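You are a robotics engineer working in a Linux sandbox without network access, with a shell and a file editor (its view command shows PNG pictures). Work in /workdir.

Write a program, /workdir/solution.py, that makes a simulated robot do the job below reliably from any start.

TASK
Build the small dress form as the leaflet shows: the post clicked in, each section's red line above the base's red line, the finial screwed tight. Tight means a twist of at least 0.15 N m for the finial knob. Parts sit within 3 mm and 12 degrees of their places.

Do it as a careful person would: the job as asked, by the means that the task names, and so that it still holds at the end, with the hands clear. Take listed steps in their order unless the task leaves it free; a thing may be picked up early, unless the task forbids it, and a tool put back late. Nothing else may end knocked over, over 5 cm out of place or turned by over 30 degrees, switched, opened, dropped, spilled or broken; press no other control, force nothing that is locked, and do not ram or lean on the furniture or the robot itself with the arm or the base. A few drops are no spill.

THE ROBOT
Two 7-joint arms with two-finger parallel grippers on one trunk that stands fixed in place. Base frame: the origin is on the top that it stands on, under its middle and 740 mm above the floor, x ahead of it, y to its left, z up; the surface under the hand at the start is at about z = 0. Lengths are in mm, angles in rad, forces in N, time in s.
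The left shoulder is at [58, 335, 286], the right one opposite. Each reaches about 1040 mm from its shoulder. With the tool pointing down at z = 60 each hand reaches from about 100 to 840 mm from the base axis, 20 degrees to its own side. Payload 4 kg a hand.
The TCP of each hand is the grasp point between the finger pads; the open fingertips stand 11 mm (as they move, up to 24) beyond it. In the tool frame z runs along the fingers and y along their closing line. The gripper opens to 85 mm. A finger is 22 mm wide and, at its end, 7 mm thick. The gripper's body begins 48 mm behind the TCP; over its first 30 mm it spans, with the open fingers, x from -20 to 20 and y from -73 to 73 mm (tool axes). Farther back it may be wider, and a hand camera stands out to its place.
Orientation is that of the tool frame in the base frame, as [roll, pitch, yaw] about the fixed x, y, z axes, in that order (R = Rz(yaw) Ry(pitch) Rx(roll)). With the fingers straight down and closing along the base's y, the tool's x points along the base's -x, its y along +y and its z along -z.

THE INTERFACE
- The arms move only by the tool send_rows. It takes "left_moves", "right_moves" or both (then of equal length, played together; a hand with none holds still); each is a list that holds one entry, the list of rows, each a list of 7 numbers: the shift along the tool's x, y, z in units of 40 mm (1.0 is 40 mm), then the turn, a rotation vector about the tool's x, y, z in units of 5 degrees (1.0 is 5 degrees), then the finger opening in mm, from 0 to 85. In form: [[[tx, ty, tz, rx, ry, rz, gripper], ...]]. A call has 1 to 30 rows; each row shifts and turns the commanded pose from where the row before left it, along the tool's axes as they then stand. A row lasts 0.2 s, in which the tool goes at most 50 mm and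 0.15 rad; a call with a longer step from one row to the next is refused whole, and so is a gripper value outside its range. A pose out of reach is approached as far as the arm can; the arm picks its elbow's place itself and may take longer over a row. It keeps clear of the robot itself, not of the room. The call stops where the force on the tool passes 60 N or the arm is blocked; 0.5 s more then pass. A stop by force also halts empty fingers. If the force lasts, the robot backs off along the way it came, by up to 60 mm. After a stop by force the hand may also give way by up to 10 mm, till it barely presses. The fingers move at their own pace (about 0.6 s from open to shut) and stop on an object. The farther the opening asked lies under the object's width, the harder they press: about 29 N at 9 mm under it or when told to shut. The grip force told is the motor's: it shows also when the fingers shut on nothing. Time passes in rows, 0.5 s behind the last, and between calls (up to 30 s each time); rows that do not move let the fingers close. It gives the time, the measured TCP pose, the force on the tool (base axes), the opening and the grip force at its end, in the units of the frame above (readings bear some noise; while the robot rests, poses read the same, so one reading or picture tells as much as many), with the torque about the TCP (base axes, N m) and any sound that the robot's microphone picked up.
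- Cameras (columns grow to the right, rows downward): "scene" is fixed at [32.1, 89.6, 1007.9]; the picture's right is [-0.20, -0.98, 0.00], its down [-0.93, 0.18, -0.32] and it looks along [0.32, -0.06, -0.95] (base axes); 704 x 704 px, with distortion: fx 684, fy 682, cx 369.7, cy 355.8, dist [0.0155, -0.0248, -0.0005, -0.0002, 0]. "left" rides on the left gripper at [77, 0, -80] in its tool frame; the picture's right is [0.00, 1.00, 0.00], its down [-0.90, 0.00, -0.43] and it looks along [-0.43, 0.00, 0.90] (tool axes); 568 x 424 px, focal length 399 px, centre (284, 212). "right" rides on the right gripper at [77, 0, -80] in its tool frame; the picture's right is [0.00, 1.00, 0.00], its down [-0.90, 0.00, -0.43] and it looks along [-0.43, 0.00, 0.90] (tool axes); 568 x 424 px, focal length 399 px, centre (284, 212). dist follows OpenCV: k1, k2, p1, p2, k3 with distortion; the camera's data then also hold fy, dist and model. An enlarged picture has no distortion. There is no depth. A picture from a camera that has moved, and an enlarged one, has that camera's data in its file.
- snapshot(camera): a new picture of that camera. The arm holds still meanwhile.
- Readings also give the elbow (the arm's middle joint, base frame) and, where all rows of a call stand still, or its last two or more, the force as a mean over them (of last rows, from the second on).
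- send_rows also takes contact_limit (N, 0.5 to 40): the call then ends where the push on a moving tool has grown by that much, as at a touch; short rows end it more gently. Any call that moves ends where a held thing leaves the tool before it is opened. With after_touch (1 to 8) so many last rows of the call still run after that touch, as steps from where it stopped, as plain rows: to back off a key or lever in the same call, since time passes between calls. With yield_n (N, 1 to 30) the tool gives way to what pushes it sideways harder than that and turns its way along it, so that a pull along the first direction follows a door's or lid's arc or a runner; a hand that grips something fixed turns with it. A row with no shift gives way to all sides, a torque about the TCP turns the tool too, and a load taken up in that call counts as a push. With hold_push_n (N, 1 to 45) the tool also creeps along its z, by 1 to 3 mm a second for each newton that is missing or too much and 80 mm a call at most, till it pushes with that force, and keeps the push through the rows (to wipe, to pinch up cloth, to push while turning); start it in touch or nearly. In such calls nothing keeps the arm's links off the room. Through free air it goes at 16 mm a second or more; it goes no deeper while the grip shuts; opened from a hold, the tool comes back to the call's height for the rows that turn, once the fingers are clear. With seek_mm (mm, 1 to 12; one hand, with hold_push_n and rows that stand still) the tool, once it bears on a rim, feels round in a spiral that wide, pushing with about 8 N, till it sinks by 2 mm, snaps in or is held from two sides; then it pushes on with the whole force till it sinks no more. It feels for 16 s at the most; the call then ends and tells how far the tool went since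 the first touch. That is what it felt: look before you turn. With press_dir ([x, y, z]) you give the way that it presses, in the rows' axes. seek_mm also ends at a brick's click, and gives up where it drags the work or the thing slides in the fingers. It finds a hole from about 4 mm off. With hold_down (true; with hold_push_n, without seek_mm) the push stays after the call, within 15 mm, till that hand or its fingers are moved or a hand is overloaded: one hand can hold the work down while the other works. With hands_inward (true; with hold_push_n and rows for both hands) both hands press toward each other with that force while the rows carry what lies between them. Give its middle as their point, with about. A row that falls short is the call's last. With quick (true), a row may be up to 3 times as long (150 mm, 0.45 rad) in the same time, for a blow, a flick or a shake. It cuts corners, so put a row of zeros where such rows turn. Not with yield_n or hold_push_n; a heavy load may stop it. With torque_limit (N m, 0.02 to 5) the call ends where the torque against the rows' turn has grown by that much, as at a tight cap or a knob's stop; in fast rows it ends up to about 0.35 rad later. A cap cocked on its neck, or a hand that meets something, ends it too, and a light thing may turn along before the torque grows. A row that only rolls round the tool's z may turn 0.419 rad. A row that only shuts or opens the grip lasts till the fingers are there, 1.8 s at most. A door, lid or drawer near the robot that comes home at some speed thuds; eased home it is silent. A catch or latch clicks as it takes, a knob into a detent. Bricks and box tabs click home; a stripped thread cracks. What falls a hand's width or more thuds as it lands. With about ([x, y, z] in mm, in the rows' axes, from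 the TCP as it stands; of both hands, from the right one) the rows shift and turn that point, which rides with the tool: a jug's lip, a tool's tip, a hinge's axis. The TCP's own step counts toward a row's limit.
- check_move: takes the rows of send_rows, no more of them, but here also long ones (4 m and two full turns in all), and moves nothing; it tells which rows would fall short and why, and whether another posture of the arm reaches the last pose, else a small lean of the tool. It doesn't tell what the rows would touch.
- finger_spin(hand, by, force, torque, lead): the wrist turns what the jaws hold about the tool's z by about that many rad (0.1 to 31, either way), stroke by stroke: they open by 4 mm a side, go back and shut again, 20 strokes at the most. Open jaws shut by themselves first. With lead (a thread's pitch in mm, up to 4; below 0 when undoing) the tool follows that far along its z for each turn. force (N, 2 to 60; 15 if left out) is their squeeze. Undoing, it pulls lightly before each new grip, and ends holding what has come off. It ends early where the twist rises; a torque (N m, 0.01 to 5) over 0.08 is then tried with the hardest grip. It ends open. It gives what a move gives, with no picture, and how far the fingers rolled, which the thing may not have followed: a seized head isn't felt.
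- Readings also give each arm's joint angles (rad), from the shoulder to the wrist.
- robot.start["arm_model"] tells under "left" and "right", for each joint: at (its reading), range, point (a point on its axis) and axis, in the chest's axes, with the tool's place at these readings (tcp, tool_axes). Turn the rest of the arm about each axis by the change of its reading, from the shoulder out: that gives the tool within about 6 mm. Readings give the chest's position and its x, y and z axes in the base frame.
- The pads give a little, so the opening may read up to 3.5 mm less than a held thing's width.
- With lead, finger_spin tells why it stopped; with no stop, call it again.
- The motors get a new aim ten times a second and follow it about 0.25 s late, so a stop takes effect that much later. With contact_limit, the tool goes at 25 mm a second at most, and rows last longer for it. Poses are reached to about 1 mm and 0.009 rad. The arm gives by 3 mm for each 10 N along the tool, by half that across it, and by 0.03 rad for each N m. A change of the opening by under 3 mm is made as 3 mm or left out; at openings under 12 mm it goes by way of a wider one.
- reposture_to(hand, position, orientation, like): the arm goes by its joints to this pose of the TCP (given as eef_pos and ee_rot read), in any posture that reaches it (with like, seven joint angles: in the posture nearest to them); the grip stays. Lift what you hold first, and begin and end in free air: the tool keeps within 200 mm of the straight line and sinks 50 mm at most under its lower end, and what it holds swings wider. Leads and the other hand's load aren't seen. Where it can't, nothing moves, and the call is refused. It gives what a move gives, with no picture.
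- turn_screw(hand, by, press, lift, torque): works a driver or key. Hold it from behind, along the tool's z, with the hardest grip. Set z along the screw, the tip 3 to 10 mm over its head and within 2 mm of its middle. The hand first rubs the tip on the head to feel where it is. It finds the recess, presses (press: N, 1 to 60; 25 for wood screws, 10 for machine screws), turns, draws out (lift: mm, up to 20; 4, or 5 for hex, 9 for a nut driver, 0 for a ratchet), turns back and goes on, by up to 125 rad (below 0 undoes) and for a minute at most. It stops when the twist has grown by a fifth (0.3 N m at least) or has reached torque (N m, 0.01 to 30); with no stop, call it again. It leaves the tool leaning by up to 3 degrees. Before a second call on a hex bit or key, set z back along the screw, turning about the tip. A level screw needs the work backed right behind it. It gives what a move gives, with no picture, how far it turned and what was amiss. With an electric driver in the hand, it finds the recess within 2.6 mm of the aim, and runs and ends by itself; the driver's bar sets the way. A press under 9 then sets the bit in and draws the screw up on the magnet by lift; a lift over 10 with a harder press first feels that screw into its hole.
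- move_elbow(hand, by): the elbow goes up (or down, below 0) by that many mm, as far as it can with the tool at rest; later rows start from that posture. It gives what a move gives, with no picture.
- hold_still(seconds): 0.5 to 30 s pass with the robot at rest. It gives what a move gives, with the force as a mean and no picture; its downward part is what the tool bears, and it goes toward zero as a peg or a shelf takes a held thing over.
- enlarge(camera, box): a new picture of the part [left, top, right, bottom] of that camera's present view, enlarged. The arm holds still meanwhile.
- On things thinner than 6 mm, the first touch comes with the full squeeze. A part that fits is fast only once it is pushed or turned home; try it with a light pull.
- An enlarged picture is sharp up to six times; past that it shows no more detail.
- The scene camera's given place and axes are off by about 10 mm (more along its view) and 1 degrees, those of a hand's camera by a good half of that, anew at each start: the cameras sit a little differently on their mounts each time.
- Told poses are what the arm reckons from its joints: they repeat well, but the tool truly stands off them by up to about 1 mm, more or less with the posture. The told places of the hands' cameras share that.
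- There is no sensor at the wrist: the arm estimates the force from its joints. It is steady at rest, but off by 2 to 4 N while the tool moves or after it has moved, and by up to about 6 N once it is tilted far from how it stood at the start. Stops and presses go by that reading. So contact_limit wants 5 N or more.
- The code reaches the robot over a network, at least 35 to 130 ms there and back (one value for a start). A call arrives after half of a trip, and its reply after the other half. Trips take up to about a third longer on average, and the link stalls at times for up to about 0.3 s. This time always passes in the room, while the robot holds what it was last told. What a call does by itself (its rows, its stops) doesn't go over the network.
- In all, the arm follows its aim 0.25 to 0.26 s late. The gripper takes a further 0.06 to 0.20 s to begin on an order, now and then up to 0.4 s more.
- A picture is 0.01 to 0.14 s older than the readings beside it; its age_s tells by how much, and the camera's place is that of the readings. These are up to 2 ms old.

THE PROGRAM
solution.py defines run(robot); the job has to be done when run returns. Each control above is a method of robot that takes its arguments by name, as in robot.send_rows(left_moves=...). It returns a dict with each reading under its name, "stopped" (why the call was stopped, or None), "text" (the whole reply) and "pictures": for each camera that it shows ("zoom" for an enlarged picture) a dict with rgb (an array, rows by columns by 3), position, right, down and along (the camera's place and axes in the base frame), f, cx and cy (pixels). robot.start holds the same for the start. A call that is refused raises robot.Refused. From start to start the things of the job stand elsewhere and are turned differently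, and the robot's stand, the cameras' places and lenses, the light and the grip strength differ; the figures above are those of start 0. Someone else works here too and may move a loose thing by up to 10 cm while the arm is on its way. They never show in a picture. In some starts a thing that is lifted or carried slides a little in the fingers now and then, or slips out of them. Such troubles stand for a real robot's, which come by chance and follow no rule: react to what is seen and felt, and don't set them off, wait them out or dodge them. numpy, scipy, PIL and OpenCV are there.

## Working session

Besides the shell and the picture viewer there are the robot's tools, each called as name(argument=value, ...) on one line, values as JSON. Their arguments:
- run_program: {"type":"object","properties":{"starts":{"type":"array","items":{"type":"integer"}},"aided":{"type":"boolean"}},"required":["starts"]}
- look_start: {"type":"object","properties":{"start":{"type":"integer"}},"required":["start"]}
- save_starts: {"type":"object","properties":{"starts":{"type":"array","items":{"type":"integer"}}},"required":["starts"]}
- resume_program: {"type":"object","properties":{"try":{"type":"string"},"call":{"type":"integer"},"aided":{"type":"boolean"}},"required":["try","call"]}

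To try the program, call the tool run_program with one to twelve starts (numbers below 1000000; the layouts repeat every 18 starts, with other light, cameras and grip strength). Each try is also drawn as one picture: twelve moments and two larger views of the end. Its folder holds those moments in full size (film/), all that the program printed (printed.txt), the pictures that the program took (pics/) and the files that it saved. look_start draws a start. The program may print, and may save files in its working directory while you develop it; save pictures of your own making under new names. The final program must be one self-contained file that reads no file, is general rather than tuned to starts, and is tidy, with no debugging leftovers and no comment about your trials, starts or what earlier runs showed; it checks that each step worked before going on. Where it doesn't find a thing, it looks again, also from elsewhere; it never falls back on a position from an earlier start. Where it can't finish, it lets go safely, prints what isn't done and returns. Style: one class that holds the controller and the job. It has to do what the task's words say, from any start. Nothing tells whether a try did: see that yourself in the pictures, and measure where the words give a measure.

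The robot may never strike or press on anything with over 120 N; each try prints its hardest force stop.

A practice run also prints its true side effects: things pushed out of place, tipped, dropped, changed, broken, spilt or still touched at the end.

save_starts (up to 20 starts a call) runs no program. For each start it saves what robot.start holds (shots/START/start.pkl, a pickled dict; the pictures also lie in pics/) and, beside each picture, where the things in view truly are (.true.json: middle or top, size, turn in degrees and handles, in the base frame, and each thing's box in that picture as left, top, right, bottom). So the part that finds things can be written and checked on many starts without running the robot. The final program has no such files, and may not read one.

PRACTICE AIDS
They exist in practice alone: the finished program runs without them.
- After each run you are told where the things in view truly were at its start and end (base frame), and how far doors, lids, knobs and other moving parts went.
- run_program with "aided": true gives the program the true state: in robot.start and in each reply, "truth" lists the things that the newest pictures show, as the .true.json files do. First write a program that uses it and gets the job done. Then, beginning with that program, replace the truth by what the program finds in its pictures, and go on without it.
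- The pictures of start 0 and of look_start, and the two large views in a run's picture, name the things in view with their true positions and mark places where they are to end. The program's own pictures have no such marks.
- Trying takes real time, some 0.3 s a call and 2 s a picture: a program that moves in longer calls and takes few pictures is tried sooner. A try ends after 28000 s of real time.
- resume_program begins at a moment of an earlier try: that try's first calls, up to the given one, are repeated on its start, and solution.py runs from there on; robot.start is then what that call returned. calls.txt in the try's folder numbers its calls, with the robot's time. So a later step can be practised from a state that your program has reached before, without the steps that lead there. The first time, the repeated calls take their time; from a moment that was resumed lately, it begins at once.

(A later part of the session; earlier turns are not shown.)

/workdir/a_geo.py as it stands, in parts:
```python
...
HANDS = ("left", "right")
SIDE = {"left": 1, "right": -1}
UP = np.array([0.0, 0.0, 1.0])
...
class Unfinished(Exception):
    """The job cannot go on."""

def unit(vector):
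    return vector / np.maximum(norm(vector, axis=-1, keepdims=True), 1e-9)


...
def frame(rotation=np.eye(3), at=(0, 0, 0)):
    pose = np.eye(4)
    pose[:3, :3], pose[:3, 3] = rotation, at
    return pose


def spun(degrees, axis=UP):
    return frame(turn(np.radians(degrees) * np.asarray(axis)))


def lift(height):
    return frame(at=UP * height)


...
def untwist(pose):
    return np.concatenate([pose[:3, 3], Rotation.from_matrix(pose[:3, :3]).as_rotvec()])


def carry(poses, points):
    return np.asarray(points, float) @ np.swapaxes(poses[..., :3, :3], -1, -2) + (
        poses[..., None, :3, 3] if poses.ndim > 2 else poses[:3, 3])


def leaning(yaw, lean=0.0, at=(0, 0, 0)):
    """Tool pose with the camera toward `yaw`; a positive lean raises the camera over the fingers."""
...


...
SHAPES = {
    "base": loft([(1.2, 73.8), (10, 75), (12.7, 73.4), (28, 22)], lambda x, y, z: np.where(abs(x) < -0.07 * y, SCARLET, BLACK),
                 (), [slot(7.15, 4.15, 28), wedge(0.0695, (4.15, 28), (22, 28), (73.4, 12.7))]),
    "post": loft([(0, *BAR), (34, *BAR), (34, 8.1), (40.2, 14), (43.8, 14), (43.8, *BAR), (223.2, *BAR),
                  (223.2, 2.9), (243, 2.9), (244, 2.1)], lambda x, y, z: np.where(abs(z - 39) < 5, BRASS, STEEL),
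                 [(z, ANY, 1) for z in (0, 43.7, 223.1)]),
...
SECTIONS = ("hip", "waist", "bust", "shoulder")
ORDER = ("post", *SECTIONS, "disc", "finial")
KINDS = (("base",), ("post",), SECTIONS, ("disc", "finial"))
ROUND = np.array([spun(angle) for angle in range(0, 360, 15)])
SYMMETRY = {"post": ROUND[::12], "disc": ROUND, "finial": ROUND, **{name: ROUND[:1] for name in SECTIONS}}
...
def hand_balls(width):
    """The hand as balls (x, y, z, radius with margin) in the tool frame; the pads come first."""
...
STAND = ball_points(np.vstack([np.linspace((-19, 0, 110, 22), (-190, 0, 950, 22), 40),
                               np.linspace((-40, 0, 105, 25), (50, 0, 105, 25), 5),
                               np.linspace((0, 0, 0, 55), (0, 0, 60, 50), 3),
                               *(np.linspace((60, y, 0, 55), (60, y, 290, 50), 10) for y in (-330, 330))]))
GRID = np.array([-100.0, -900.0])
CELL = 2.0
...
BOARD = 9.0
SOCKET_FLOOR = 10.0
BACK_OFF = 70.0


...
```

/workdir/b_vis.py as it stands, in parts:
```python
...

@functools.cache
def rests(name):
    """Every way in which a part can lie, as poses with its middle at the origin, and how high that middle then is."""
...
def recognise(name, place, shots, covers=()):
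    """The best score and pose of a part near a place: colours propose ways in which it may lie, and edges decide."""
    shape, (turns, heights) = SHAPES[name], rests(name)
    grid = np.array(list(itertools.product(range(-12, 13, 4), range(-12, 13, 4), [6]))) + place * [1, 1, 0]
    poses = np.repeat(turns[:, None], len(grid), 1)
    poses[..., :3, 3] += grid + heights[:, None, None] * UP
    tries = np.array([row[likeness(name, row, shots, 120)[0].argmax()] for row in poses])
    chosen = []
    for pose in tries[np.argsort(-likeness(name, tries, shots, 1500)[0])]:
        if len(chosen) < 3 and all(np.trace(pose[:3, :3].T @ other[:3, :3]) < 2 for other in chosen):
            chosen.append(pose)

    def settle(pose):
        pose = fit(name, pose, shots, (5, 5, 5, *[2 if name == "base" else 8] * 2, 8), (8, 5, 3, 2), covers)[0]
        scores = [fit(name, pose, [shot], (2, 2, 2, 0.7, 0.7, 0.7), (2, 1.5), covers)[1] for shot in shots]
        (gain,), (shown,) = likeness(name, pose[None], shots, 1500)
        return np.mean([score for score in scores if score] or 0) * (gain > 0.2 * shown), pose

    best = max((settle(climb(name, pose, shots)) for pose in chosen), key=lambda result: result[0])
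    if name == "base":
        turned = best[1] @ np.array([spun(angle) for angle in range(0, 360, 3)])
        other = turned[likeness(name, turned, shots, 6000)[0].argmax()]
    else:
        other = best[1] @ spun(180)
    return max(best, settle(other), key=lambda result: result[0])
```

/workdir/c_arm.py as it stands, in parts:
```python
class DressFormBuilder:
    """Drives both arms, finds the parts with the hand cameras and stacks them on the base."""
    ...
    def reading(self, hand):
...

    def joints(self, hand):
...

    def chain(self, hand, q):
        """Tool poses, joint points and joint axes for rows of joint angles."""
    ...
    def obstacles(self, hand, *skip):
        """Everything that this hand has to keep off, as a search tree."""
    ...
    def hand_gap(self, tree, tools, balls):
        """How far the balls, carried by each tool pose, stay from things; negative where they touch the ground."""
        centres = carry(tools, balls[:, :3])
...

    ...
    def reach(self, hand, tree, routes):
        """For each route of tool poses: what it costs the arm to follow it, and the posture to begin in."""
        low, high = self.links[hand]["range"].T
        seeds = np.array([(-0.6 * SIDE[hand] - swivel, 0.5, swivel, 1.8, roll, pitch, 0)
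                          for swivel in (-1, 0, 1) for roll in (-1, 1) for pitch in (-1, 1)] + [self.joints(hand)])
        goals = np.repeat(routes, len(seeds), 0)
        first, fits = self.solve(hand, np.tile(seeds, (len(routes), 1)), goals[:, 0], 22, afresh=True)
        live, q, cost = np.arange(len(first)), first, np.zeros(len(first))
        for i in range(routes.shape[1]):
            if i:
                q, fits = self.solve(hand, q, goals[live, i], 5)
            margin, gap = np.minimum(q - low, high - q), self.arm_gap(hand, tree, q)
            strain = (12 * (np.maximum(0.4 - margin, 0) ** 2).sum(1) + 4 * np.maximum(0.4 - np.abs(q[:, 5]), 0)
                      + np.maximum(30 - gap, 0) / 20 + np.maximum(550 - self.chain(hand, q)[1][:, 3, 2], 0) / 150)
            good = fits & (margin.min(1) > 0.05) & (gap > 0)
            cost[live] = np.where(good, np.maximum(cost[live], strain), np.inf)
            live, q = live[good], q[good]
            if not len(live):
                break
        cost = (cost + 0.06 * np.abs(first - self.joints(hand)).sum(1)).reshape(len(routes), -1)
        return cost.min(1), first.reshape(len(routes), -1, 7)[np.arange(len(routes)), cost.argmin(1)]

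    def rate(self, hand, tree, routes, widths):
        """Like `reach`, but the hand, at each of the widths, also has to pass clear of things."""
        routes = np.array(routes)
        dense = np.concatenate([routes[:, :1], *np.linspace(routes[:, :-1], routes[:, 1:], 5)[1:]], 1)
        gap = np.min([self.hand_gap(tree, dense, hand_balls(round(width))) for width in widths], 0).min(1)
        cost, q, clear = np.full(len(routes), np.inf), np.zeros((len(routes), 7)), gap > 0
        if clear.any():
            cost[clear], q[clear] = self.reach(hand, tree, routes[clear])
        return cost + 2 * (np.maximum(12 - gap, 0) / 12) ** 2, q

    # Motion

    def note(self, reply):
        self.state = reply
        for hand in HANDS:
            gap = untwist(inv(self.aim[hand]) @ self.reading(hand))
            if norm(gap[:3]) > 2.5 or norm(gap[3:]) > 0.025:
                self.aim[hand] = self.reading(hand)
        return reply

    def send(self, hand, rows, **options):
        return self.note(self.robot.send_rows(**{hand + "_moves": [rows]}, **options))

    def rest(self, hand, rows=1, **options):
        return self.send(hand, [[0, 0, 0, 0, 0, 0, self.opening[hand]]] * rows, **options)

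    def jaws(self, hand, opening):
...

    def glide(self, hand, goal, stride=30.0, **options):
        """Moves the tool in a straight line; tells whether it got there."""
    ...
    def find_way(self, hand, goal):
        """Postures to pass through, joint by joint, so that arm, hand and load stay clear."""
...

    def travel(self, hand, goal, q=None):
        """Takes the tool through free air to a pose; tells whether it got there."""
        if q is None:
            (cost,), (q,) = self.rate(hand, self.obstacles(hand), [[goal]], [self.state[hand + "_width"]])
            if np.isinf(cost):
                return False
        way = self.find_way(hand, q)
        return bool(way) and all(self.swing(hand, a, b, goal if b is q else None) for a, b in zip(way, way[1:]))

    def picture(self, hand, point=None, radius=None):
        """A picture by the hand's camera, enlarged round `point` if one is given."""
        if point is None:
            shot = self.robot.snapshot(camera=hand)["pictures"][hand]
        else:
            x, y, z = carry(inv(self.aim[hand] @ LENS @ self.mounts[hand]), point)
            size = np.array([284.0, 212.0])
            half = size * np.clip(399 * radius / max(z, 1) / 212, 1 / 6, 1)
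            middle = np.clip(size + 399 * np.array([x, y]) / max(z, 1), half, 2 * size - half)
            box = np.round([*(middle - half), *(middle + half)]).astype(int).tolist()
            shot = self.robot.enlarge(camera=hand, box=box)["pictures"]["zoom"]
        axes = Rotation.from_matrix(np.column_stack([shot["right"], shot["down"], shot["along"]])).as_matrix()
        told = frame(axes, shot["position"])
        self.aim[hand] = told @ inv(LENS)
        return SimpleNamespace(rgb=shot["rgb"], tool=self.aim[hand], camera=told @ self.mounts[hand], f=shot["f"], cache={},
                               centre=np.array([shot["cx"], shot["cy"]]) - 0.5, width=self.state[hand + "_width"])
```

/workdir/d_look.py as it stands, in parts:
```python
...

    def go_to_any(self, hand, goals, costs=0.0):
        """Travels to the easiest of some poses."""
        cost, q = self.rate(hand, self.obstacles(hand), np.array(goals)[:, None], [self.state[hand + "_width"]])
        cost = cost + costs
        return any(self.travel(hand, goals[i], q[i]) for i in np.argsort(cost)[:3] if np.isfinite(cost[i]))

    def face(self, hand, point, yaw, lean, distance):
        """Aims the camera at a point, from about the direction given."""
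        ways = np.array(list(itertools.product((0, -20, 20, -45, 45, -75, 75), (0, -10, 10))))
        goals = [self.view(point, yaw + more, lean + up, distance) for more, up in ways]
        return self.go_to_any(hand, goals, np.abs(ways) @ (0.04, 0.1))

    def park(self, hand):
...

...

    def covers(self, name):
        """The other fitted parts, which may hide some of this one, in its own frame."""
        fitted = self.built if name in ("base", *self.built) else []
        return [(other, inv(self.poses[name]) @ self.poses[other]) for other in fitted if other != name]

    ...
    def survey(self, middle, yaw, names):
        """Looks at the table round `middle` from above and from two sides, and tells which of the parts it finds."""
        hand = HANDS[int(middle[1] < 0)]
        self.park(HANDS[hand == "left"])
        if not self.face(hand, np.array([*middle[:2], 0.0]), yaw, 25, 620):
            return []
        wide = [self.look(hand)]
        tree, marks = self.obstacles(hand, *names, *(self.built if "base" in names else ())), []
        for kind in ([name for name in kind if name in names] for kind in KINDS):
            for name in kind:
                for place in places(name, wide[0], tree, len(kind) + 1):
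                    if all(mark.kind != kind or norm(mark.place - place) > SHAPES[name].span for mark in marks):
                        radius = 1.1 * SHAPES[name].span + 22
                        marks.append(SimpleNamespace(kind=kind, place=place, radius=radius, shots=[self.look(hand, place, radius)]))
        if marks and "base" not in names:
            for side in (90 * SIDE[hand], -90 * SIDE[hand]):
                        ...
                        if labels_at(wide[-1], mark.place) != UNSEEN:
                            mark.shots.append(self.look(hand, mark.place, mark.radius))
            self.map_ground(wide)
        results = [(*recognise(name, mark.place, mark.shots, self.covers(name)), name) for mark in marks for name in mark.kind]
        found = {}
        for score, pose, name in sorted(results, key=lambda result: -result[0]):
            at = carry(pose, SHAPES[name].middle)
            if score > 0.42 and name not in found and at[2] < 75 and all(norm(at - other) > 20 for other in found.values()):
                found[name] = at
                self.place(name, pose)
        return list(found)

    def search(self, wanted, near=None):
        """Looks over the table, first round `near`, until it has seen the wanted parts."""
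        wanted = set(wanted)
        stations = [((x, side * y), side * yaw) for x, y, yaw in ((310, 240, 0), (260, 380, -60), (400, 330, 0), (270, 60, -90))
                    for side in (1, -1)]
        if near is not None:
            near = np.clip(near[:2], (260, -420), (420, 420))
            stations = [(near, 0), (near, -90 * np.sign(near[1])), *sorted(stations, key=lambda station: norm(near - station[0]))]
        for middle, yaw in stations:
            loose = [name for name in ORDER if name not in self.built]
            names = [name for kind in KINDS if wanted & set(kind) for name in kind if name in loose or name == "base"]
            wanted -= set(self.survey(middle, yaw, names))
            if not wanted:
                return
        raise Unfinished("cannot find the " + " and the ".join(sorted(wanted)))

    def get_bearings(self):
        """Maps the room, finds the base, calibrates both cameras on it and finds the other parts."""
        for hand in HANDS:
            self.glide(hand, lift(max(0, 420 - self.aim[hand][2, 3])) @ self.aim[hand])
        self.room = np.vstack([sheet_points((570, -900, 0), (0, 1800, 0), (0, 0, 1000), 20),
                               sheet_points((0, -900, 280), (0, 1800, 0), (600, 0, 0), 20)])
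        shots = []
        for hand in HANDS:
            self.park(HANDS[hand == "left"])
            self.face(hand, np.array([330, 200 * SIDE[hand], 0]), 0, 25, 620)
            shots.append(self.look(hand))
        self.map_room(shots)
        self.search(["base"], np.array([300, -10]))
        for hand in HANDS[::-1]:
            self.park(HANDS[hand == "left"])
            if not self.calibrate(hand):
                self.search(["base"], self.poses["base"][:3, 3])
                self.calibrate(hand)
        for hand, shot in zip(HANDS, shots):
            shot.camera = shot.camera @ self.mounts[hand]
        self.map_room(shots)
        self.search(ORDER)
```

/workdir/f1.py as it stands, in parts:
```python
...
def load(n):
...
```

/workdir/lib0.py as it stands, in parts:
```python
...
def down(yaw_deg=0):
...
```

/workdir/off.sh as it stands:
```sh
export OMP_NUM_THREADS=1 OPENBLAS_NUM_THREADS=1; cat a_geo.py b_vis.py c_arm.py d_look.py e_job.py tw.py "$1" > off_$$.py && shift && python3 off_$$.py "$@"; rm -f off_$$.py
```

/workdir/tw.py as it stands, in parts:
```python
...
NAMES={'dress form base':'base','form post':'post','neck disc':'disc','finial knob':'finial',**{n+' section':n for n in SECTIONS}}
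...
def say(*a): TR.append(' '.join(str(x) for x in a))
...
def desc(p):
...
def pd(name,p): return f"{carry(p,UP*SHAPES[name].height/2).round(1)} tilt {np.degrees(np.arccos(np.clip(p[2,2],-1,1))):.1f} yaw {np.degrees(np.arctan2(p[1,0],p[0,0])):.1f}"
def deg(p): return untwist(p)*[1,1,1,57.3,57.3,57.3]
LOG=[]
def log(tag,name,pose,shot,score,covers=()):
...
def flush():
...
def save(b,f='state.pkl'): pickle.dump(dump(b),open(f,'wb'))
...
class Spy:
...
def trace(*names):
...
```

View /workdir/v/a.png

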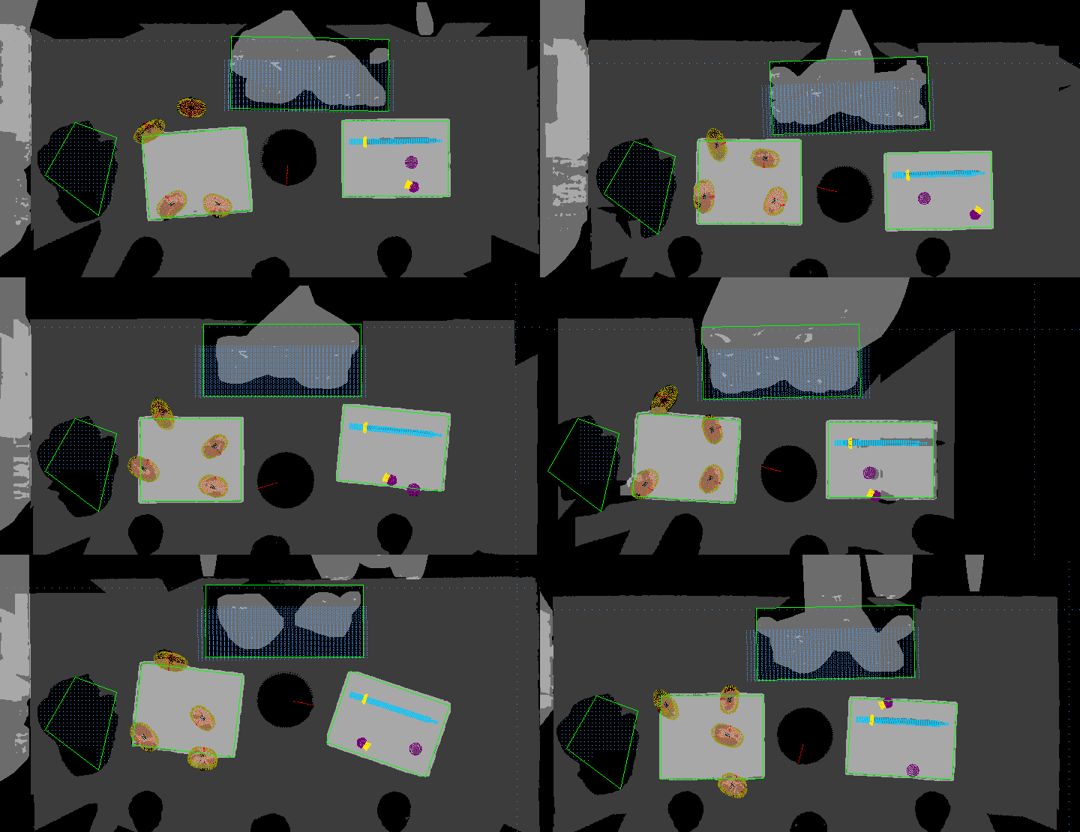

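```bash
cd /workdir; grep -E "rec post" runs/024_start*/trace.txt | cut -c1-110; python3 - <<'E'
s=open('a_geo.py').read()
i=s.index('@functools.cache\ndef grips')
s=s[:i]+'''def grip_ways(name):
    """Ways to hold a part, each as the tool's pose at the place of contact, how far back the TCP stands, and a cost."""
    if name == "post":
        return [(leaning(yaw, lean, UP * z), depth, 0.6 * (lean > 0) + 0.5 * (z > 100) + abs(abs(lean) - 45) / 40 + depth / 3 - 4)
                for yaw in (0, 90) for z in (80, 160) for lean in (-75, -65, -55, -45, -35, 55, 65, 75, 85) for depth in (13, 22)]
    if name == "finial":
        return [(leaning(0, 0, UP * 21), 7, 0)] + [(leaning(0, lean, UP * 21), 18, abs(abs(lean) - 45) / 30)
                                                   for lean in (-65, -55, -45, -35, 35, 45, 55, 65, 75, 90)]
    if name == "disc":
        return [(leaning(0, 0, UP * 5), 21, 0)]
    if name == "shoulder":
        ways = [(leaning(yaw, 0, UP * 42), 18, 0) for yaw in range(0, 360, 30)]
        return ways + [(leaning(yaw, lean, UP * 44), 20, 2) for yaw in (90, 270) for lean in (-75, -60, -45, 45, 60, 75)]
    flip = frame(at=UP * SHAPES[name].height) @ spun(180, (0, 1, 0))
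    ways = [(spun(yaw) @ leaning(0, lean, (-np.sign(lean) * offset, 0, 29)), 0, abs(lean) / 100 + offset / 15)
            for yaw in (0, 180) for lean in (0, -20, 20, -30, -38, -45, 45, 52, 60, 70) for offset in (0, 8, 16) if lean or not offset]
    ways += [(flip @ pose, depth, 1) for pose, depth, _ in ways if abs(pose[0, 3]) < 1]
    return ways + [(lift(SHAPES[name].height / 2) @ spun(roll, (1, 0, 0)) @ leaning(yaw, lean, UP * 16), 18, 1)
                   for roll in (-90, 90) for yaw in (0, 180) for lean in (-25, 0, 25)]


@functools.cache
def grips(name):
    """The ways in which the hand fits round a part, centred on what lies between its pads."""
    shape, found = SHAPES[name], []
    tree = cKDTree(shape.skin)
    for contact, depth, cost in grip_ways(name):
        x, y, z = carry(inv(contact @ lift(-depth)), shape.points.reshape(-1, 3)).T
        y = y[(np.abs(x) < 11) & (z > -16) & (z < 21.5)]
        pose, width = contact @ frame(at=(0, (y.min() + y.max()) / 2, -depth)), np.ptp(y)
        balls = hand_balls(round(width))[30:]
        if width < 62 and (tree.query(carry(pose, balls[:, :3]))[0] > balls[:, 3] - 2).all():
            found.append(SimpleNamespace(pose=pose, width=width, gape=min(85, width + 24), cost=cost))
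    return found
'''
s=s.replace('''def unit(vector):''','''class Mishap(Exception):
    """A step went wrong and has to be tried anew."""


def unit(vector):''')
s=s.replace('''BACK_OFF = 70.0
''','''SOCKET_RIM = 28.0
COLLAR = 43.8
STUD = 20.8
BACK_OFF = 70.0
''')
open('a_geo.py','w').write(s)
s=open('c_arm.py').read()
a=s.index('    def rate(self'); b=s.index('    # Motion')
s=s[:a]+'''    def rate(self, hand, tree, routes, widths):
        """Like `reach`, for a bundle of routes per entry of `widths`; the hand has to pass clear at those widths."""
        dense = np.concatenate([routes[:, :, :1], *np.linspace(routes[:, :, :-1], routes[:, :, 1:], 5)[1:]], 2)
        gap = np.array([np.min([self.hand_gap(tree, tools, hand_balls(round(width))) for width in some], (0, 2))
                        for tools, some in zip(dense, widths)])
        cost, q, clear = np.full(gap.shape, np.inf), np.zeros((*gap.shape, 7)), gap > 0
        if clear.any():
            cost[clear], q[clear] = self.reach(hand, tree, routes[clear])
        return cost + 2 * (np.maximum(12 - gap, 0) / 12) ** 2, q

'''+s[b:]
a=s.index('    def travel(self'); b=s.index('    def picture(')
s=s[:a]+'''    def travel(self, hand, goals, cost, q):
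        """Takes the tool through free air to the cheapest goal that it can get to, and tells which, or None."""
        for i in np.argsort(cost)[:3]:
            way = self.find_way(hand, q[i]) if np.isfinite(cost[i]) else None
            if way and all(self.swing(hand, a, b, goals[i] if b is way[-1] else None) for a, b in zip(way, way[1:])):
                return i
        return None

    def go_to_any(self, hand, goals, costs=0.0):
        routes = np.array(goals)[None, :, None]
        (cost,), (q,) = self.rate(hand, self.obstacles(hand), routes, [[self.state[hand + "_width"]]])
        return self.travel(hand, goals, cost + costs, q) is not None

'''+s[b:]
s=s.replace('''+ 4 * np.maximum(0.4 - np.abs(q[:, 5]), 0)
''','''+ 4 * np.maximum(0.4 - np.abs(q[:, 5]), 0)
                      + 8 * np.maximum(0.8 - np.abs(q[:, 3]), 0)
''')
s=s.replace('''    def note(self, reply):
        self.state = reply
        for hand in HANDS:
            gap = untwist(inv(self.aim[hand]) @ self.reading(hand))
            if norm(gap[:3]) > 2.5 or norm(gap[3:]) > 0.025:
                self.aim[hand] = self.reading(hand)
        return reply
''','''    def note(self, reply):
        """Takes in a reply, and notices when the held part has gone from the fingers."""
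        self.state = reply
        for hand in HANDS:
            gap = untwist(inv(self.aim[hand]) @ self.reading(hand))
            if norm(gap[:3]) > 2.5 or norm(gap[3:]) > 0.025:
                self.aim[hand] = self.reading(hand)
        if self.held and (reply[self.held.hand + "_width"] < 0.4 * self.held.width or "left the tool" in reply["text"]):
            self.held = None
            raise Mishap("it slipped out of the fingers")
        return reply
''')
open('c_arm.py','w').write(s)
s=open('d_look.py').read()
a=s.index('    def go_to_any'); b=s.index('    def face')
s=s[:a]+s[b:]
s=s.replace('''self.obstacles(hand, *names, *(self.built if "base" in names else ())), []''','''self.obstacles(hand, *(ORDER if "base" in names else self.loose()), "base"), []''')
s=s.replace('''            loose = [name for name in ORDER if name not in self.built]
            names = [name for kind in KINDS if wanted & set(kind) for name in kind if name in loose or name == "base"]
''','''            names = [name for kind in KINDS if wanted & set(kind) for name in kind if name not in self.built]
''')
s=s.replace('''    def covers(self, name):''','''    def loose(self):
        return [name for name in ORDER if name not in self.built]

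    def covers(self, name):''')
s=s.replace('''                found[name] = at
                self.place(name, pose)
''','''                lowest = carry(pose, SHAPES[name].skin)[:, 2].min()
                sunk = BOARD * (lowest > BOARD / 2) - lowest
                found[name] = at
                self.place(name, lift(sunk * (abs(sunk) < 4 and name != "post")) @ pose)
''')
s=s.replace('''        self.search(ORDER)''','''        found = self.survey((310, 240), 0, SECTIONS) + self.survey((310, -240), 0, ("post", "disc", "finial"))
        if set(ORDER) - set(found):
            self.search(set(ORDER) - set(found), np.array([260, 380 if set(SECTIONS) - set(found) else -380]))
        cradle = carry(self.poses["post"], list(itertools.product((-14, 0, 14), [0], (35, 122, 200))))
        self.room = np.vstack([self.room, cradle[cradle[:, 2] > 22], cradle[cradle[:, 2] > 22] - 10 * UP])''')
open('d_look.py','w').write(s)
s=open('b_vis.py').read()
s=s.replace("other = best[1] @ spun(180)","other = best[1] @ spun(90 if name == \"post\" else 180)")
open('b_vis.py','w').write(s)
E
cat > e_job.py <<'E'

    def close_up(self, hand, name, pose):
        shape = SHAPES[name]
        return self.picture(hand, carry(pose, shape.middle), 1.15 * shape.span + 8)

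    def stereo(self, hand, point, radius):
        """Two pictures of a place, from either side of where the hand stands."""
        start, shots = self.aim[hand], []
        for side in (-20, 20):
            self.glide(hand, start @ frame(at=(0, side, 0)), 14)
            shots.append(self.picture(hand, point, radius))
        return shots

    def measure(self, name, pose, shots, doubt, covers=()):
        """Fits a part's pose to pictures, starting `doubt` mm or so from it."""
        swing = min(15, 70 * doubt / SHAPES[name].span)
        reaches = [reach for reach in (12, 8, 5, 3, 2, 1.5, 1, 1) if reach <= 2 * doubt]
        return fit(name, pose, shots, (doubt, doubt, doubt, swing, swing, 1.5 * doubt), reaches, covers)

    # Planning

    def seat(self, name):
        """Where a part sits in the finished form."""
        below = ORDER[1:ORDER.index(name)]
        return self.poses["base"] @ lift(SOCKET_FLOOR + COLLAR * (name != "post") + sum(SHAPES[part].height for part in below))

    def entry(self, name):
        """How far over its seat a part is clear of what it goes into or onto."""
        return (SOCKET_RIM if name == "post" else SOCKET_FLOOR + SHAPES["post"].height) - self.seat(name)[2, 3]

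    def rate_grips(self, hand, name, choice, places, rise, taking):
        """Cost and posture for each grip at each place, to take the part up there or to put it down."""
        routes = np.array([[[lift(rise) @ tool, lift(rise / 2) @ tool, tool, tool @ lift(-BACK_OFF)]
                            for tool in places @ grip.pose] for grip in choice])
        return self.rate(hand, self.obstacles(hand, name), routes[:, :, ::-1] if taking else routes,
                         [(grip.width, grip.gape) for grip in choice])

    def free_spots(self, name):
        """Flat, free places near a part where it can be stood."""
        radius = SHAPES[name].radii.max()
        size = int(2 * (radius + 10) / CELL)
        flat = ndimage.maximum_filter(self.floor, size) == ndimage.minimum_filter(self.floor, size)
        cells = np.argwhere((flat & (self.sightings.sum(0) > 0))[::8, ::8]) * 8
        spots = np.column_stack([cells * CELL + GRID, self.floor[tuple(cells.T)]])
        spots = spots[(np.abs(spots[:, :2] - (340, 0)) < (180, 450)).all(1)]
        spots = spots[self.obstacles("left", name).query(spots + 20 * UP)[0] > radius + 35]
        chosen = []
        for spot in spots[np.argsort(norm(spots - self.poses[name][:3, 3], axis=1))]:
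            if all(norm(spot - other) > 75 for other in chosen):
                chosen.append(spot)
        return np.array(chosen[:14])

    def plan(self, name, shunned):
        """The next leg for a part: hand, grip, and the place to stand it for a new grip (None: onto the form)."""
        choice, turns = grips(name), SYMMETRY[name]
        take, put, legs = {}, {}, []
        extra = np.array([grip.cost for grip in choice])
        upright = np.array([grip.pose[2, 2] < (-0.99 if name == "finial" else 0) for grip in choice])
        for hand in HANDS:
            take[hand] = self.rate_grips(hand, name, choice, self.poses[name] @ turns, 60, True)[0].min(1) + extra
            take[hand] += [2 * shunned.count((hand, i)) for i in range(len(choice))]
            put[hand] = self.rate_grips(hand, name, choice, self.seat(name) @ turns, self.entry(name) + 25, False)[0].min(1)
            put[hand][~upright] = np.inf
            legs += [(cost, hand, i, None) for i, cost in enumerate(take[hand] + put[hand])]
        least, last_hand, last = min((cost + extra[i], hand, i) for hand in HANDS for i, cost in enumerate(put[hand]))
        if name != "post" and min(leg[0] for leg in legs) > least + 4:
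            spots = self.free_spots(name)
            places = np.array([frame(at=spot) @ yaw for spot in spots for yaw in ROUND[::2]])
            again = self.rate_grips(last_hand, name, [choice[last]], places, 60, True)[0].reshape(len(spots), -1)
            if len(turns) > 1:
                again[:] = again.min(1, keepdims=True)
            again = (again + norm(spots - self.poses[name][:3, 3], axis=1)[:, None] / 400).ravel() + least + 2
            good = np.argsort(again)[:30]
            tilts = [np.eye(4)]
            if name in SECTIONS and self.poses[name][2, 2] < 0.7:
                tilts += [spun(angle, axis) for axis in ((1, 0, 0), (0, 1, 0)) for angle in (-40, -32, 32, 40)]
            tilts = np.array([lift(-carry(tilt, SHAPES[name].skin)[:, 2].min()) @ tilt for tilt in tilts])
            places, again = (places[good, None] @ tilts).reshape(-1, 4, 4), (again[good, None] + 8 * (1 - tilts[:, 2, 2])).ravel()
            for hand in HANDS:
                first = [i for i in np.argsort(take[hand])[:6] if np.isfinite(take[hand][i])]
                if first:
                    costs = self.rate_grips(hand, name, [choice[i] for i in first], places, 60, False)[0] + again
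                    legs += [(take[hand][i] + row.min(), hand, i, places[row.argmin()]) for i, row in zip(first, costs)]
        cost, *leg = min(legs, key=lambda leg: leg[0])
        if np.isinf(cost):
            raise Mishap("no hand can get at it")
        return leg

    # Handling

    def nudge(self, hand, goal, stride, limit):
        """Glides on through a passing rise of force, but not against a lasting one; tells whether it got there."""
        if self.glide(hand, goal, stride, contact_limit=limit):
            return True
        self.glide(hand, frame(at=3 * unit(self.aim[hand][:3, 3] - goal[:3, 3])) @ self.aim[hand], 3)
        return self.glide(hand, goal, stride, contact_limit=limit)

    def take(self, hand, name, grip):
        """Picks a part up, looking at it again on the way in."""
        pose, shape = self.poses[name], SHAPES[name]
        (cost,), (q,) = self.rate_grips(hand, name, [grip], pose @ SYMMETRY[name], 60, True)
        self.jaws(hand, grip.gape)
        way = self.travel(hand, pose @ SYMMETRY[name] @ grip.pose @ lift(-BACK_OFF), cost, q)
        if way is None:
            raise Mishap("the way to it is barred")
        pose = pose @ SYMMETRY[name][way]
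        shots = self.stereo(hand, carry(pose, shape.middle), 1.15 * shape.span + 12)
        for back, doubt in ((30, 4), (0, 2), (0, 1.5)):
            pose, score = self.measure(name, pose, shots, doubt)
            if score < 0.33 or norm(carry(pose, shape.middle) - carry(self.poses[name], shape.middle)) > 12:
                raise Mishap("it is no longer where it was")
            if back and not self.glide(hand, pose @ grip.pose @ lift(-BACK_OFF), 14):
                raise Mishap("it is out of reach")
            if not self.nudge(hand, pose @ grip.pose @ lift(-back), 5, 10):
                raise Mishap("something is in the fingers' way")
            if doubt > 1.5:
                shots.append(self.close_up(hand, name, pose))
                if self.measure(name, pose, shots[-1:], 2)[1] < 0.25:
                    raise Mishap("it is no longer where it was")
        width = self.jaws(hand, 0)
        if not -9 < width - grip.width < 4:
            raise Mishap("the fingers did not close on it")
        if name in SECTIONS:
            self.jaws(hand, width + 3)
        self.held = SimpleNamespace(hand=hand, name=name, grip=grip, width=width, origin=pose, score=0.0,
                                    pose=inv(self.aim[hand]) @ pose)
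        del self.poses[name]
        self.glide(hand, lift(60) @ self.aim[hand], 10)
        self.check_hold()

    def check_hold(self):
        """Measures how the held part sits in the fingers, where it may have slid."""
        held = self.held
        shots = [self.close_up(held.hand, held.name, self.aim[held.hand] @ held.pose)]
        tool = self.aim[held.hand]
        pose, score = self.measure(held.name, tool @ held.pose, shots, 2)
        if score < max(0.8 * held.score, 0.4):
            slides = [frame(at=(x, 0, z)) @ spun(angle, (0, 1, 0)) for x in (-6, 0, 6) for z in (0, 8) for angle in (-12, 0, 12)]
            pose, score = max([(pose, score), *(self.measure(held.name, tool @ slide @ held.pose, shots, 4) for slide in slides)],
                              key=lambda result: result[1])
        if score < 0.25:
            raise Mishap("it does not sit in the fingers as it should")
        moved = norm(carry(pose, (0, 0, 0)) - carry(tool @ held.pose, (0, 0, 0)))
        held.pose, held.score = inv(tool) @ pose, score
        return moved

    def bring(self, places, rise):
        """Carries the held part to `rise` over the easiest of the places, and tells which that is."""
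        held = self.held
        grip = SimpleNamespace(pose=inv(held.pose), width=held.grip.width, gape=held.grip.gape)
        (cost,), (q,) = self.rate_grips(held.hand, held.name, [grip], lift(1.5) @ places, rise, False)
        way = self.travel(held.hand, lift(rise + 1.5) @ places @ grip.pose, cost, q)
        if way is None:
            raise Mishap("the way on is barred")
        return places[way]

    def steer(self, pose, stride, limit):
        """Moves the held part straight to a pose; tells whether it got there without touching."""
        return self.nudge(self.held.hand, pose @ inv(self.held.pose), stride, limit)

    def carried(self):
        return self.reading(self.held.hand) @ self.held.pose

    def press(self, force, **options):
        """Pushes the held part straight down, and tells what the robot reports."""
        hand = self.held.hand
        reply = self.rest(hand, 3, hold_push_n=force, press_dir=(-self.aim[hand][2, :3]).tolist(), **options)
        self.aim[hand] = self.reading(hand)
        return reply["text"]

    def release(self):
        held, self.held = self.held, None
        self.poses[held.name] = self.aim[held.hand] @ held.pose
        self.withdraw(held.hand, held.grip.gape)

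    def withdraw(self, hand, gape):
        self.jaws(hand, gape)
        self.glide(hand, self.aim[hand] @ lift(-BACK_OFF), 12)

    def stand(self, place):
        """Sets the held part down on the table or a board."""
        self.bring(place[None], 60)
        self.check_hold()
        if self.steer(lift(5) @ place, 5, 10):
            self.steer(lift(-5) @ place, 0.8, 5)
        self.release()

    # The steps of the leaflet

    def click_post(self):
        hand, entry = self.held.hand, self.entry("post")
        turned = inv(self.poses["base"]) @ self.bring(self.seat("post") @ SYMMETRY["post"], entry + 40)
        for _ in range(3):
            self.check_hold()
            shots = self.stereo(hand, carry(self.poses["base"], 20 * UP), 90)
            base, score = fit("base", self.poses["base"], shots, (3, 3, 1, 0.1, 0.1, 1), (5, 3, 2, 1.5, 1))
            if score < 0.3:
                raise Mishap("the base is no longer where it was")
            self.place("base", base)
            self.steer(lift(entry + 15) @ base @ turned, 8, 10)
            self.check_hold()
            self.steer(lift(entry + 3) @ base @ turned, 4, 10)
            heard = self.press(15, seek_mm=4)
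            if self.carried()[2, 3] < SOCKET_RIM - 8:
                heard += self.press(30)
                if "snap" not in heard:
                    heard += self.press(42)
                if "snap" in heard or self.carried()[2, 3] < SOCKET_FLOOR + 0.5:
                    self.release()
                    return self.seat("post")
            self.glide(hand, lift(entry + 25) @ self.aim[hand], 6)
        raise Mishap("the post does not go into the base")

    def aim_at_post(self, seat):
        """The seat, moved to where the tip of the post is seen from the carrying hand."""
        held, post = self.held, self.poses["post"]
        shots = self.stereo(held.hand, carry(post, UP * 222), 40)
        covers = self.covers("post") + [(held.name, inv(post) @ shot.tool @ held.pose) for shot in shots]
        pose, score = fit("post", post, shots, (2, 2, 1, 0.05, 0.05, 0.5), (5, 3, 2, 1.5, 1, 1), covers)
        if score < 0.3:
            raise Mishap("the post is no longer where it was")
        return frame(at=(carry(pose, UP * 230) - carry(post, UP * 230)) * [1, 1, 0]) @ seat

    def thread(self, name):
        """Lowers the held part over the post until it rests on its seat."""
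        hand, entry = self.held.hand, self.entry(name)
        nominal = self.bring(self.seat(name) @ SYMMETRY[name], entry + 25)
        for _ in range(3):
            seat = self.aim_at_post(nominal)
            self.check_hold()
            self.steer(lift(entry + 20) @ seat, 8, 10)
            self.check_hold()
            self.steer(lift(entry + 3) @ seat, 4, 8)
            if name == "finial":
                return self.screw(seat)
            home = max(2, entry - STUD - 8)
            for _ in range(3):
                if self.carried()[2, 3] < seat[2, 3] + home + 2 or self.steer(lift(home) @ seat, 1.5, 6):
                    break
                self.press(8, seek_mm=3)
                seat = frame(at=(self.carried() - seat)[:3, 3] * [1, 1, 0]) @ seat
            if self.carried()[2, 3] < seat[2, 3] + home + 2:
                if self.carried()[2, 3] > seat[2, 3] + 6:
                    self.steer(lift(5) @ seat, 4, 12)
                self.glide(hand, lift(-4) @ seat @ inv(self.held.pose), 1, contact_limit=7)
                self.release()
                return self.seat(name)
            self.glide(hand, lift(seat[2, 3] + entry + 25 - self.carried()[2, 3]) @ self.aim[hand], 6)
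        raise Mishap("it does not go onto the post")

    def spin(self, hand, by, torque):
        reply = self.note(self.robot.finger_spin(hand=hand, by=by, force=15, lead=1.0, torque=torque))
        self.aim[hand] = self.reading(hand)
        return "rose to the torque" in reply["text"]

    def screw(self, seat):
        """Sets the held finial on the stud and turns it until it is tight."""
        held = self.held
        self.steer(lift(-1) @ seat, 0.7, 5)
        if self.carried()[2, 3] > seat[2, 3] + 8.5:
            self.press(8, seek_mm=3)
        if self.carried()[2, 3] > seat[2, 3] + 8.5:
            self.glide(held.hand, lift(30) @ self.aim[held.hand], 6)
            raise Mishap("the finial does not find the stud")
        self.held = None
        tight = any(self.spin(held.hand, 25, 0.21) for _ in range(4))
        self.spin(held.hand, 3, 0.3)
        self.poses["finial"] = self.aim[held.hand] @ held.pose
        self.withdraw(held.hand, held.grip.gape)
        if not tight:
            raise Mishap("the finial does not come tight")
        return seat

    def seated(self, hand, name):
        """Whether the camera finds the part in its place on the form."""
        seat, shape = self.seat(name), SHAPES[name]
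        shots = self.stereo(hand, carry(seat, shape.middle), 1.15 * shape.span + 12)
        covers = [(other, inv(seat) @ self.poses[other]) for other in ("base", *self.built)]
        pose, score = self.measure(name, seat, shots, 2.5, covers)
        off = untwist(inv(seat) @ pose)
        return score > 0.3 and norm(carry(pose, shape.middle) - carry(seat, shape.middle)) < 3 and norm(off[3:]) < 0.17

    def recover(self, hand, name):
        """Empties the hand, gets it clear and finds the base and the part anew."""
        near = self.poses.get(name, self.aim[hand])[:3, 3]
        if self.held:
            near = self.held.origin[:3, 3]
            self.put_back()
        self.withdraw(hand, max(self.opening[hand], 60))
        self.search(["base"], self.poses["base"][:3, 3])
        self.poses.pop(name, None)
        self.search([name], near)

    def put_back(self):
        held = self.held
        try:
            if self.go_to_any(held.hand, [lift(60) @ held.origin @ held.grip.pose]):
                self.glide(held.hand, held.origin @ held.grip.pose, 3, contact_limit=7)
                self.release()
        except Mishap:
            pass

    def install(self, name):
        """Gets one part onto the form, by way of the table where it needs a new grip."""
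        shunned, hand = [], HANDS[int(self.poses[name][1, 3] < 0)]
        for _ in range(10):
            try:
                hand, choice, place = self.plan(name, shunned)
                self.park(HANDS[hand == "left"])
                self.take(hand, name, grips(name)[choice])
                if place is not None:
                    self.stand(place)
                    if place[2, 2] < 0.99:
                        self.search([name], place[:3, 3])
                    continue
                self.poses[name] = self.click_post() if name == "post" else self.thread(name)
                if not self.seated(hand, name):
                    print("NOT SEATED", name)
                self.built.append(name)
                return
            except Mishap as mishap:
                print(f"{name}: {mishap}; trying again")
                self.recover(hand, name)
        raise Unfinished(f"the {name} would not go on")

    def build(self):
        self.get_bearings()
        for name in ORDER:
            self.install(name)
        for hand in HANDS:
            self.park(hand)
E
cat > e8.py <<'E'
trace('survey','search','take','bring','stand','click_post','thread','screw','seated','recover','put_back','install','spin')
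D=DressFormBuilder
_fit=fit
def fit(name,pose,shots,slack,reaches,covers=()):
    import sys
    p,s=_fit(name,pose,shots,slack,reaches,covers); who=sys._getframe(1).f_code.co_name
    if who=='measure': who=sys._getframe(2).f_code.co_name
    if who not in('settle','<listcomp>','<genexpr>','calibrate'):
        m=frame(at=SHAPES[name].middle); say('    fit',len(LOG),who,name,len(shots),f'{s:.2f}',deg(inv(pose@m)@p@m),pd(name,p)); log(who,name,p,shots[-1],s,covers)
    return p,s
def wrap(n,after):
    f=getattr(D,n)
    def w(s,*a,**k):
        r=f(s,*a,**k); after(s,r,*a,**k); return r
    setattr(D,n,w)
wrap('plan',lambda s,r,name,sh:say('  plan',r[0],desc(grips(name)[r[1]].pose),'w',round(grips(name)[r[1]].width,1),None if r[2] is None else pd(name,r[2])))
wrap('jaws',lambda s,r,h,o:say('    jaws',round(o,1),r,s.state[h+'_finger_force']))
wrap('press',lambda s,r,*a,**k:say('    press',a,k,s.carried()[:3,3],s.state[s.held.hand+'_force']))
wrap('steer',lambda s,r,p,*a:say('    steer',r,p[:3,3],s.carried()[:3,3]-p[:3,3],s.state[s.held.hand+'_force']))
_rel=D.release
def rel(s): say('    release',s.carried()[:3,3],s.state[s.held.hand+'_force']); _rel(s)
D.release=rel
_ins=D.install
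def ins(s,name):
    save(s,f'state_{name}.pkl'); _ins(s,name)
    for k,t in s.robot.T.items():
        if NAMES.get(k)==name: say('TRUE',name,t['centre'],t['yaw'],t['tilt'],'want',pd(name,s.seat(name)))
D.install=ins
def print(*a): say('PRINT',*a)
def run(robot):
    import traceback
    r=Spy(robot); b=DressFormBuilder(r); t0=time.process_time()
    try: b.build()
    except Exception: say(traceback.format_exc())
    finally: say('END calls',r.n,'t',r.t,'cpu',round(time.process_time()-t0),b.built); save(b); flush()
E
cat > f12.py <<'E'
class Fake:
    def __init__(s,n): s.start=pickle.load(open(f'shots/{n}/start.pkl','rb'))
def offline(n,st):
    b=DressFormBuilder(Fake(n)); vars(b).update(pickle.load(open(st,'rb')))
    for h in HANDS:
        g=leaning(-60*SIDE[h],0,(250,470*SIDE[h],430)); c,q=b.reach(h,cKDTree(STAND),g[None,None]); b.state=dict(b.state); b.state[h+'_joint angles']=q[0]; b.aim[h]=g
    return b
if __name__=='__main__':
  for n in ORDER: print(n,len(grips(n)),sorted({round(g.width) for g in grips(n)}))
  for n in (1,3,5,8,11,13):
    b=offline(n,f'runs/024_start{n}/state.pkl'); o=[]
    for name in ORDER:
        t0=time.time()
        for k in range(3):
            try: h,i,pl=b.plan(name,[])
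            except Mishap as e: o.append(f'{name} FAIL'); break
            o.append(f"{name[:3]} {h[0]} {desc(grips(name)[i].pose).split('[')[0]}"+('' if pl is None else f'@{pl[:3,3].round()}')+f' {time.time()-t0:.0f}s')
            if pl is None: break
            b.poses[name]=pl
        b.poses[name]=b.seat(name); b.built.append(name)
    print(n,' | '.join(o))
E
sh off.sh f12.py
```

```text
runs/024_start1/trace.txt:    rec post 3 0.51 [ 361.6 -336.5   26.1] tilt 90.0 yaw -179.3
runs/024_start11/trace.txt:    rec post 3 0.42 [ 328.4 -331.7   35.3] tilt 86.9 yaw 161.1
runs/024_start11/trace.txt:    rec post 3 0.52 [ 328.4 -331.2   28. ] tilt 89.9 yaw 161.8
runs/024_start13/trace.txt:    rec post 3 0.54 [ 292.9 -247.2   24.7] tilt 91.0 yaw 176.7
runs/024_start3/trace.txt:    rec post 3 0.57 [ 274.3 -343.1   27.7] tilt 90.0 yaw 1.3
runs/024_start5/trace.txt:    rec post 3 0.5 [ 329.6 -335.7   29.5] tilt 88.5 yaw 174.5
runs/024_start8/trace.txt:    rec post 2 0.47 [ 296.4 -189.8   26. ] tilt 89.8 yaw -0.2
post 72 [8, 14]
hip 64 [45, 55]
waist 78 [45, 46, 47, 49]
bust 80 [42, 54, 55]
shoulder 24 [26, 27, 28, 30, 34]
disc 1 [32]
finial 11 [27]
1 pos r y90 L-45  8s | hip l y180 L-45  2s | wai l y180 L-45  3s | bus r y180 L-20  2s | sho l y180 L0  1s | dis r y0 L0  1s | fin r y0 L35 @[ 460. -388.    0.] 11s | fin r y0 L0  18s
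3 pos r y90 L-55  7s | hip l y0 L-30  2s | wai l y0 L-30  3s | bus r y180 L-38  3s | sho l y0 L0  1s | dis l y0 L0  1s | finial FAIL
5 pos r y90 L-45  8s | hip r y180 L-38  2s | wai l y0 L-38  5s | bus l y180 L-20  3s | sho l y0 L0  1s | disc FAIL | finial FAIL
8 pos l y90 L85  6s | hip l y180 L-45  2s | wai r y180 L-38  3s | bus r y0 L-38  3s | sho l y180 L0  1s | dis l y0 L0  1s | finial FAIL
11 pos r y90 L-45  8s | hip r y0 L-30  2s | wai l y180 L-45  3s | bus l y0 L70 @[252. 156.   9.] 4s | bus l y180 L-38  6s | sho l y0 L0  1s | disc FAIL | fin l y0 L65 @[ 380. -276.    9.] 10s | fin r y0 L0  20s
13 pos l y90 L85  7s | hip l y0 L60  3s | wai r y0 L-30  2s | bus r y180 L-20  2s | sho l y0 L0  1s | dis l y0 L0  1s | fin r y0 L45 @[ 332. -196.    9.] 12s | fin l y0 L0  23s
```

```bash
cd /workdir; cat > f13.py <<'E'
exec(open('f12.py').read().split('if __name__')[0])
for n,name in ((3,'finial'),(5,'disc'),(5,'finial'),(8,'finial'),(11,'disc')):
    b=offline(n,f'runs/024_start{n}/state.pkl')
    for k in ORDER[:ORDER.index(name)]: b.poses[k]=b.seat(k); b.built.append(k)
    print(n,name,pd(name,b.poses[name]),carry(b.poses[name],SHAPES[name].skin)[:,2].min())
    for h in HANDS:
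        G=grips(name); t=b.rate_grips(h,name,G,b.poses[name]@ROUND,60,True)[0].min(1); p=b.rate_grips(h,name,G[:1],b.seat(name)@ROUND,b.entry(name)+25,False)[0].min(1)
        tree=b.obstacles(h,name); gaps=[b.hand_gap(tree,b.poses[name]@ROUND@g.pose,hand_balls(round(g.width))).max() for g in G]
        print('  ',h,'take',t,'put',p,'gap',np.array(gaps))
E
sh off.sh f13.py
```

```text
3 finial [ 169.4 -443.5   23.2] tilt 92.7 yaw 54.9 9.624753653396787
   left take [inf inf inf inf inf inf inf inf inf inf inf] put [0.89] gap [-49.2   -1.56  -5.83  -7.51 -10.06 -25.15 -20.81  -8.21  -5.05  -4.15  16.05]
   right take [inf inf inf inf inf inf inf inf inf inf inf] put [0.83] gap [-49.2   -1.56  -5.83  -7.51 -10.06 -25.15 -20.81  -8.21  -5.05  -4.15  16.05]
5 disc [ 172.2 -384.5    9.5] tilt 24.7 yaw 176.8 -1.2797571237352843
   left take [inf] put [0.65] gap [-51.83]
   right take [inf] put [0.63] gap [-51.83]
5 finial [ 199.  -321.9   20.8] tilt 79.5 yaw 155.9 7.01987583790963
   left take [ inf  inf  inf  inf  inf  inf  inf  inf  inf 6.21 0.68] put [0.87] gap [-24.28  10.59   5.84   6.23  -0.11  -0.11   6.23   5.84  10.59  18.89  31.08]
   right take [inf inf inf inf inf inf inf inf inf inf inf] put [0.82] gap [-24.28  10.59   5.84   6.23  -0.11  -0.11   6.23   5.84  10.59  18.89  31.08]
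8 finial [ 157.  -172.7   21.5] tilt 93.5 yaw -28.8 7.870475447894169
   left take [ inf  inf  inf  inf  inf  inf  inf  inf  inf  inf 0.31] put [0.83] gap [-55.26  18.12  -2.96  -8.99 -20.74 -20.74 -19.85 -15.21  -7.69  -3.45  17.49]
   right take [inf inf inf inf inf inf inf inf inf inf inf] put [0.84] gap [-55.26  18.12  -2.96  -8.99 -20.74 -20.74 -19.85 -15.21  -7.69  -3.45  17.49]
11 disc [ 220.4 -389.5   14.6] tilt 1.0 yaw -24.3 9.342401740217614
   left take [inf] put [0.7] gap [44.]
   right take [inf] put [0.64] gap [44.]
```

```bash
cd /workdir; cat > f13.py <<'E'
exec(open('f12.py').read().split('if __name__')[0])
b=offline(11,'runs/024_start11/state.pkl'); print(b.links['right']['range'].T); P=b.chain('right',b.joints('right')[None]); print(norm(P[1][0,3]-P[1][0,1]),norm(P[1][0,5]-P[1][0,3]),norm(P[0][0,:3,3]-P[1][0,5]))
tree=cKDTree(STAND)
for z in (35,):
  for lean in (0,15,25,35,45):
    print('lean',lean)
    for y in (-280,-340,-400,-460):
        o=[]
        for x in (150,180,210,240,270,300):
            R=np.array([[leaning(yaw,l,(x,y,z))@lift(-70),leaning(yaw,l,(x,y,z)),leaning(yaw,l,(x,y,z+60))] for yaw in range(0,360,30) for l in {lean,-lean}])
            o.append('/'.join(f"{b.rate(h,tree,R[None],[[32]])[0].min():4.1f}" for h in HANDS))
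        print(y,*o)
E
sh off.sh f13.py
```

```text
[[-3.05 -2.2  -3.05  0.03 -3.05 -2.04 -3.05]
 [ 3.05  2.2   3.05  2.53  3.05  2.04  3.05]]
420.81155506475653 314.5152819397371 309.50027500284654
lean 0
-280  inf/ inf  0.7/ inf  0.6/ inf  0.6/ inf  0.7/ inf  0.8/ 1.8
-340  inf/ inf  1.9/ inf  2.1/ inf  2.7/ inf  3.5/ inf  4.7/ inf
-400  inf/ inf  inf/ inf  inf/ inf  inf/ inf  inf/ inf  inf/ 1.6
-460  inf/ inf  inf/ inf  inf/ inf  inf/ inf  inf/ 1.7  inf/ 1.1
lean 15
-280  0.5/ inf  0.4/ inf  0.3/ inf  0.4/ 1.3  0.4/ 0.8  0.4/ 0.4
-340  2.4/ inf  0.8/ inf  0.6/ inf  0.6/ 1.4  0.7/ 0.8  0.7/ 0.4
-400  4.7/ inf  1.5/ inf  1.0/ inf  1.1/ 1.1  1.6/ 0.7  2.3/ 0.4
-460  inf/ inf  5.8/ 1.5  7.6/ 1.0  inf/ 0.6  inf/ 0.4  inf/ 0.2
lean 25
-280  0.5/ inf  0.4/ 1.6  0.3/ 0.9  0.4/ 0.5  0.4/ 0.3  0.3/ 0.2
-340  1.0/ inf  0.6/ 1.8  0.4/ 1.0  0.5/ 0.6  0.5/ 0.3  0.5/ 0.2
-400  2.6/ inf  0.9/ 1.2  0.7/ 0.7  0.7/ 0.4  0.8/ 0.2  0.8/ 0.2
-460  2.5/ 0.9  1.9/ 0.6  1.1/ 0.4  1.6/ 0.2  2.2/ 0.2  2.9/ 0.2
lean 35
-280  0.4/ 1.2  0.4/ 0.8  0.4/ 0.5  0.4/ 0.3  0.4/ 0.3  0.4/ 0.2
-340  1.0/ 1.6  0.5/ 0.9  0.5/ 0.5  0.6/ 0.3  0.6/ 0.3  0.6/ 0.2
-400  1.6/ 1.0  0.9/ 0.6  0.8/ 0.4  0.8/ 0.2  0.8/ 0.2  0.8/ 0.2
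-460  1.1/ 0.4  1.2/ 0.3  0.9/ 0.3  0.9/ 0.2  1.0/ 0.2  1.0/ 0.2
lean 45
-280  0.5/ 0.6  0.5/ 0.4  0.5/ 0.3  0.5/ 0.3  0.5/ 0.3  0.5/ 0.3
-340  1.0/ 0.7  0.7/ 0.4  0.7/ 0.3  0.6/ 0.3  0.6/ 0.3  0.6/ 0.3
-400  1.5/ 0.4  0.8/ 0.3  0.8/ 0.3  0.7/ 0.3  0.8/ 0.3  0.9/ 0.3
-460  1.0/ 0.3  1.1/ 0.3  1.1/ 0.3  1.1/ 0.3  1.0/ 0.3  1.0/ 0.3
```

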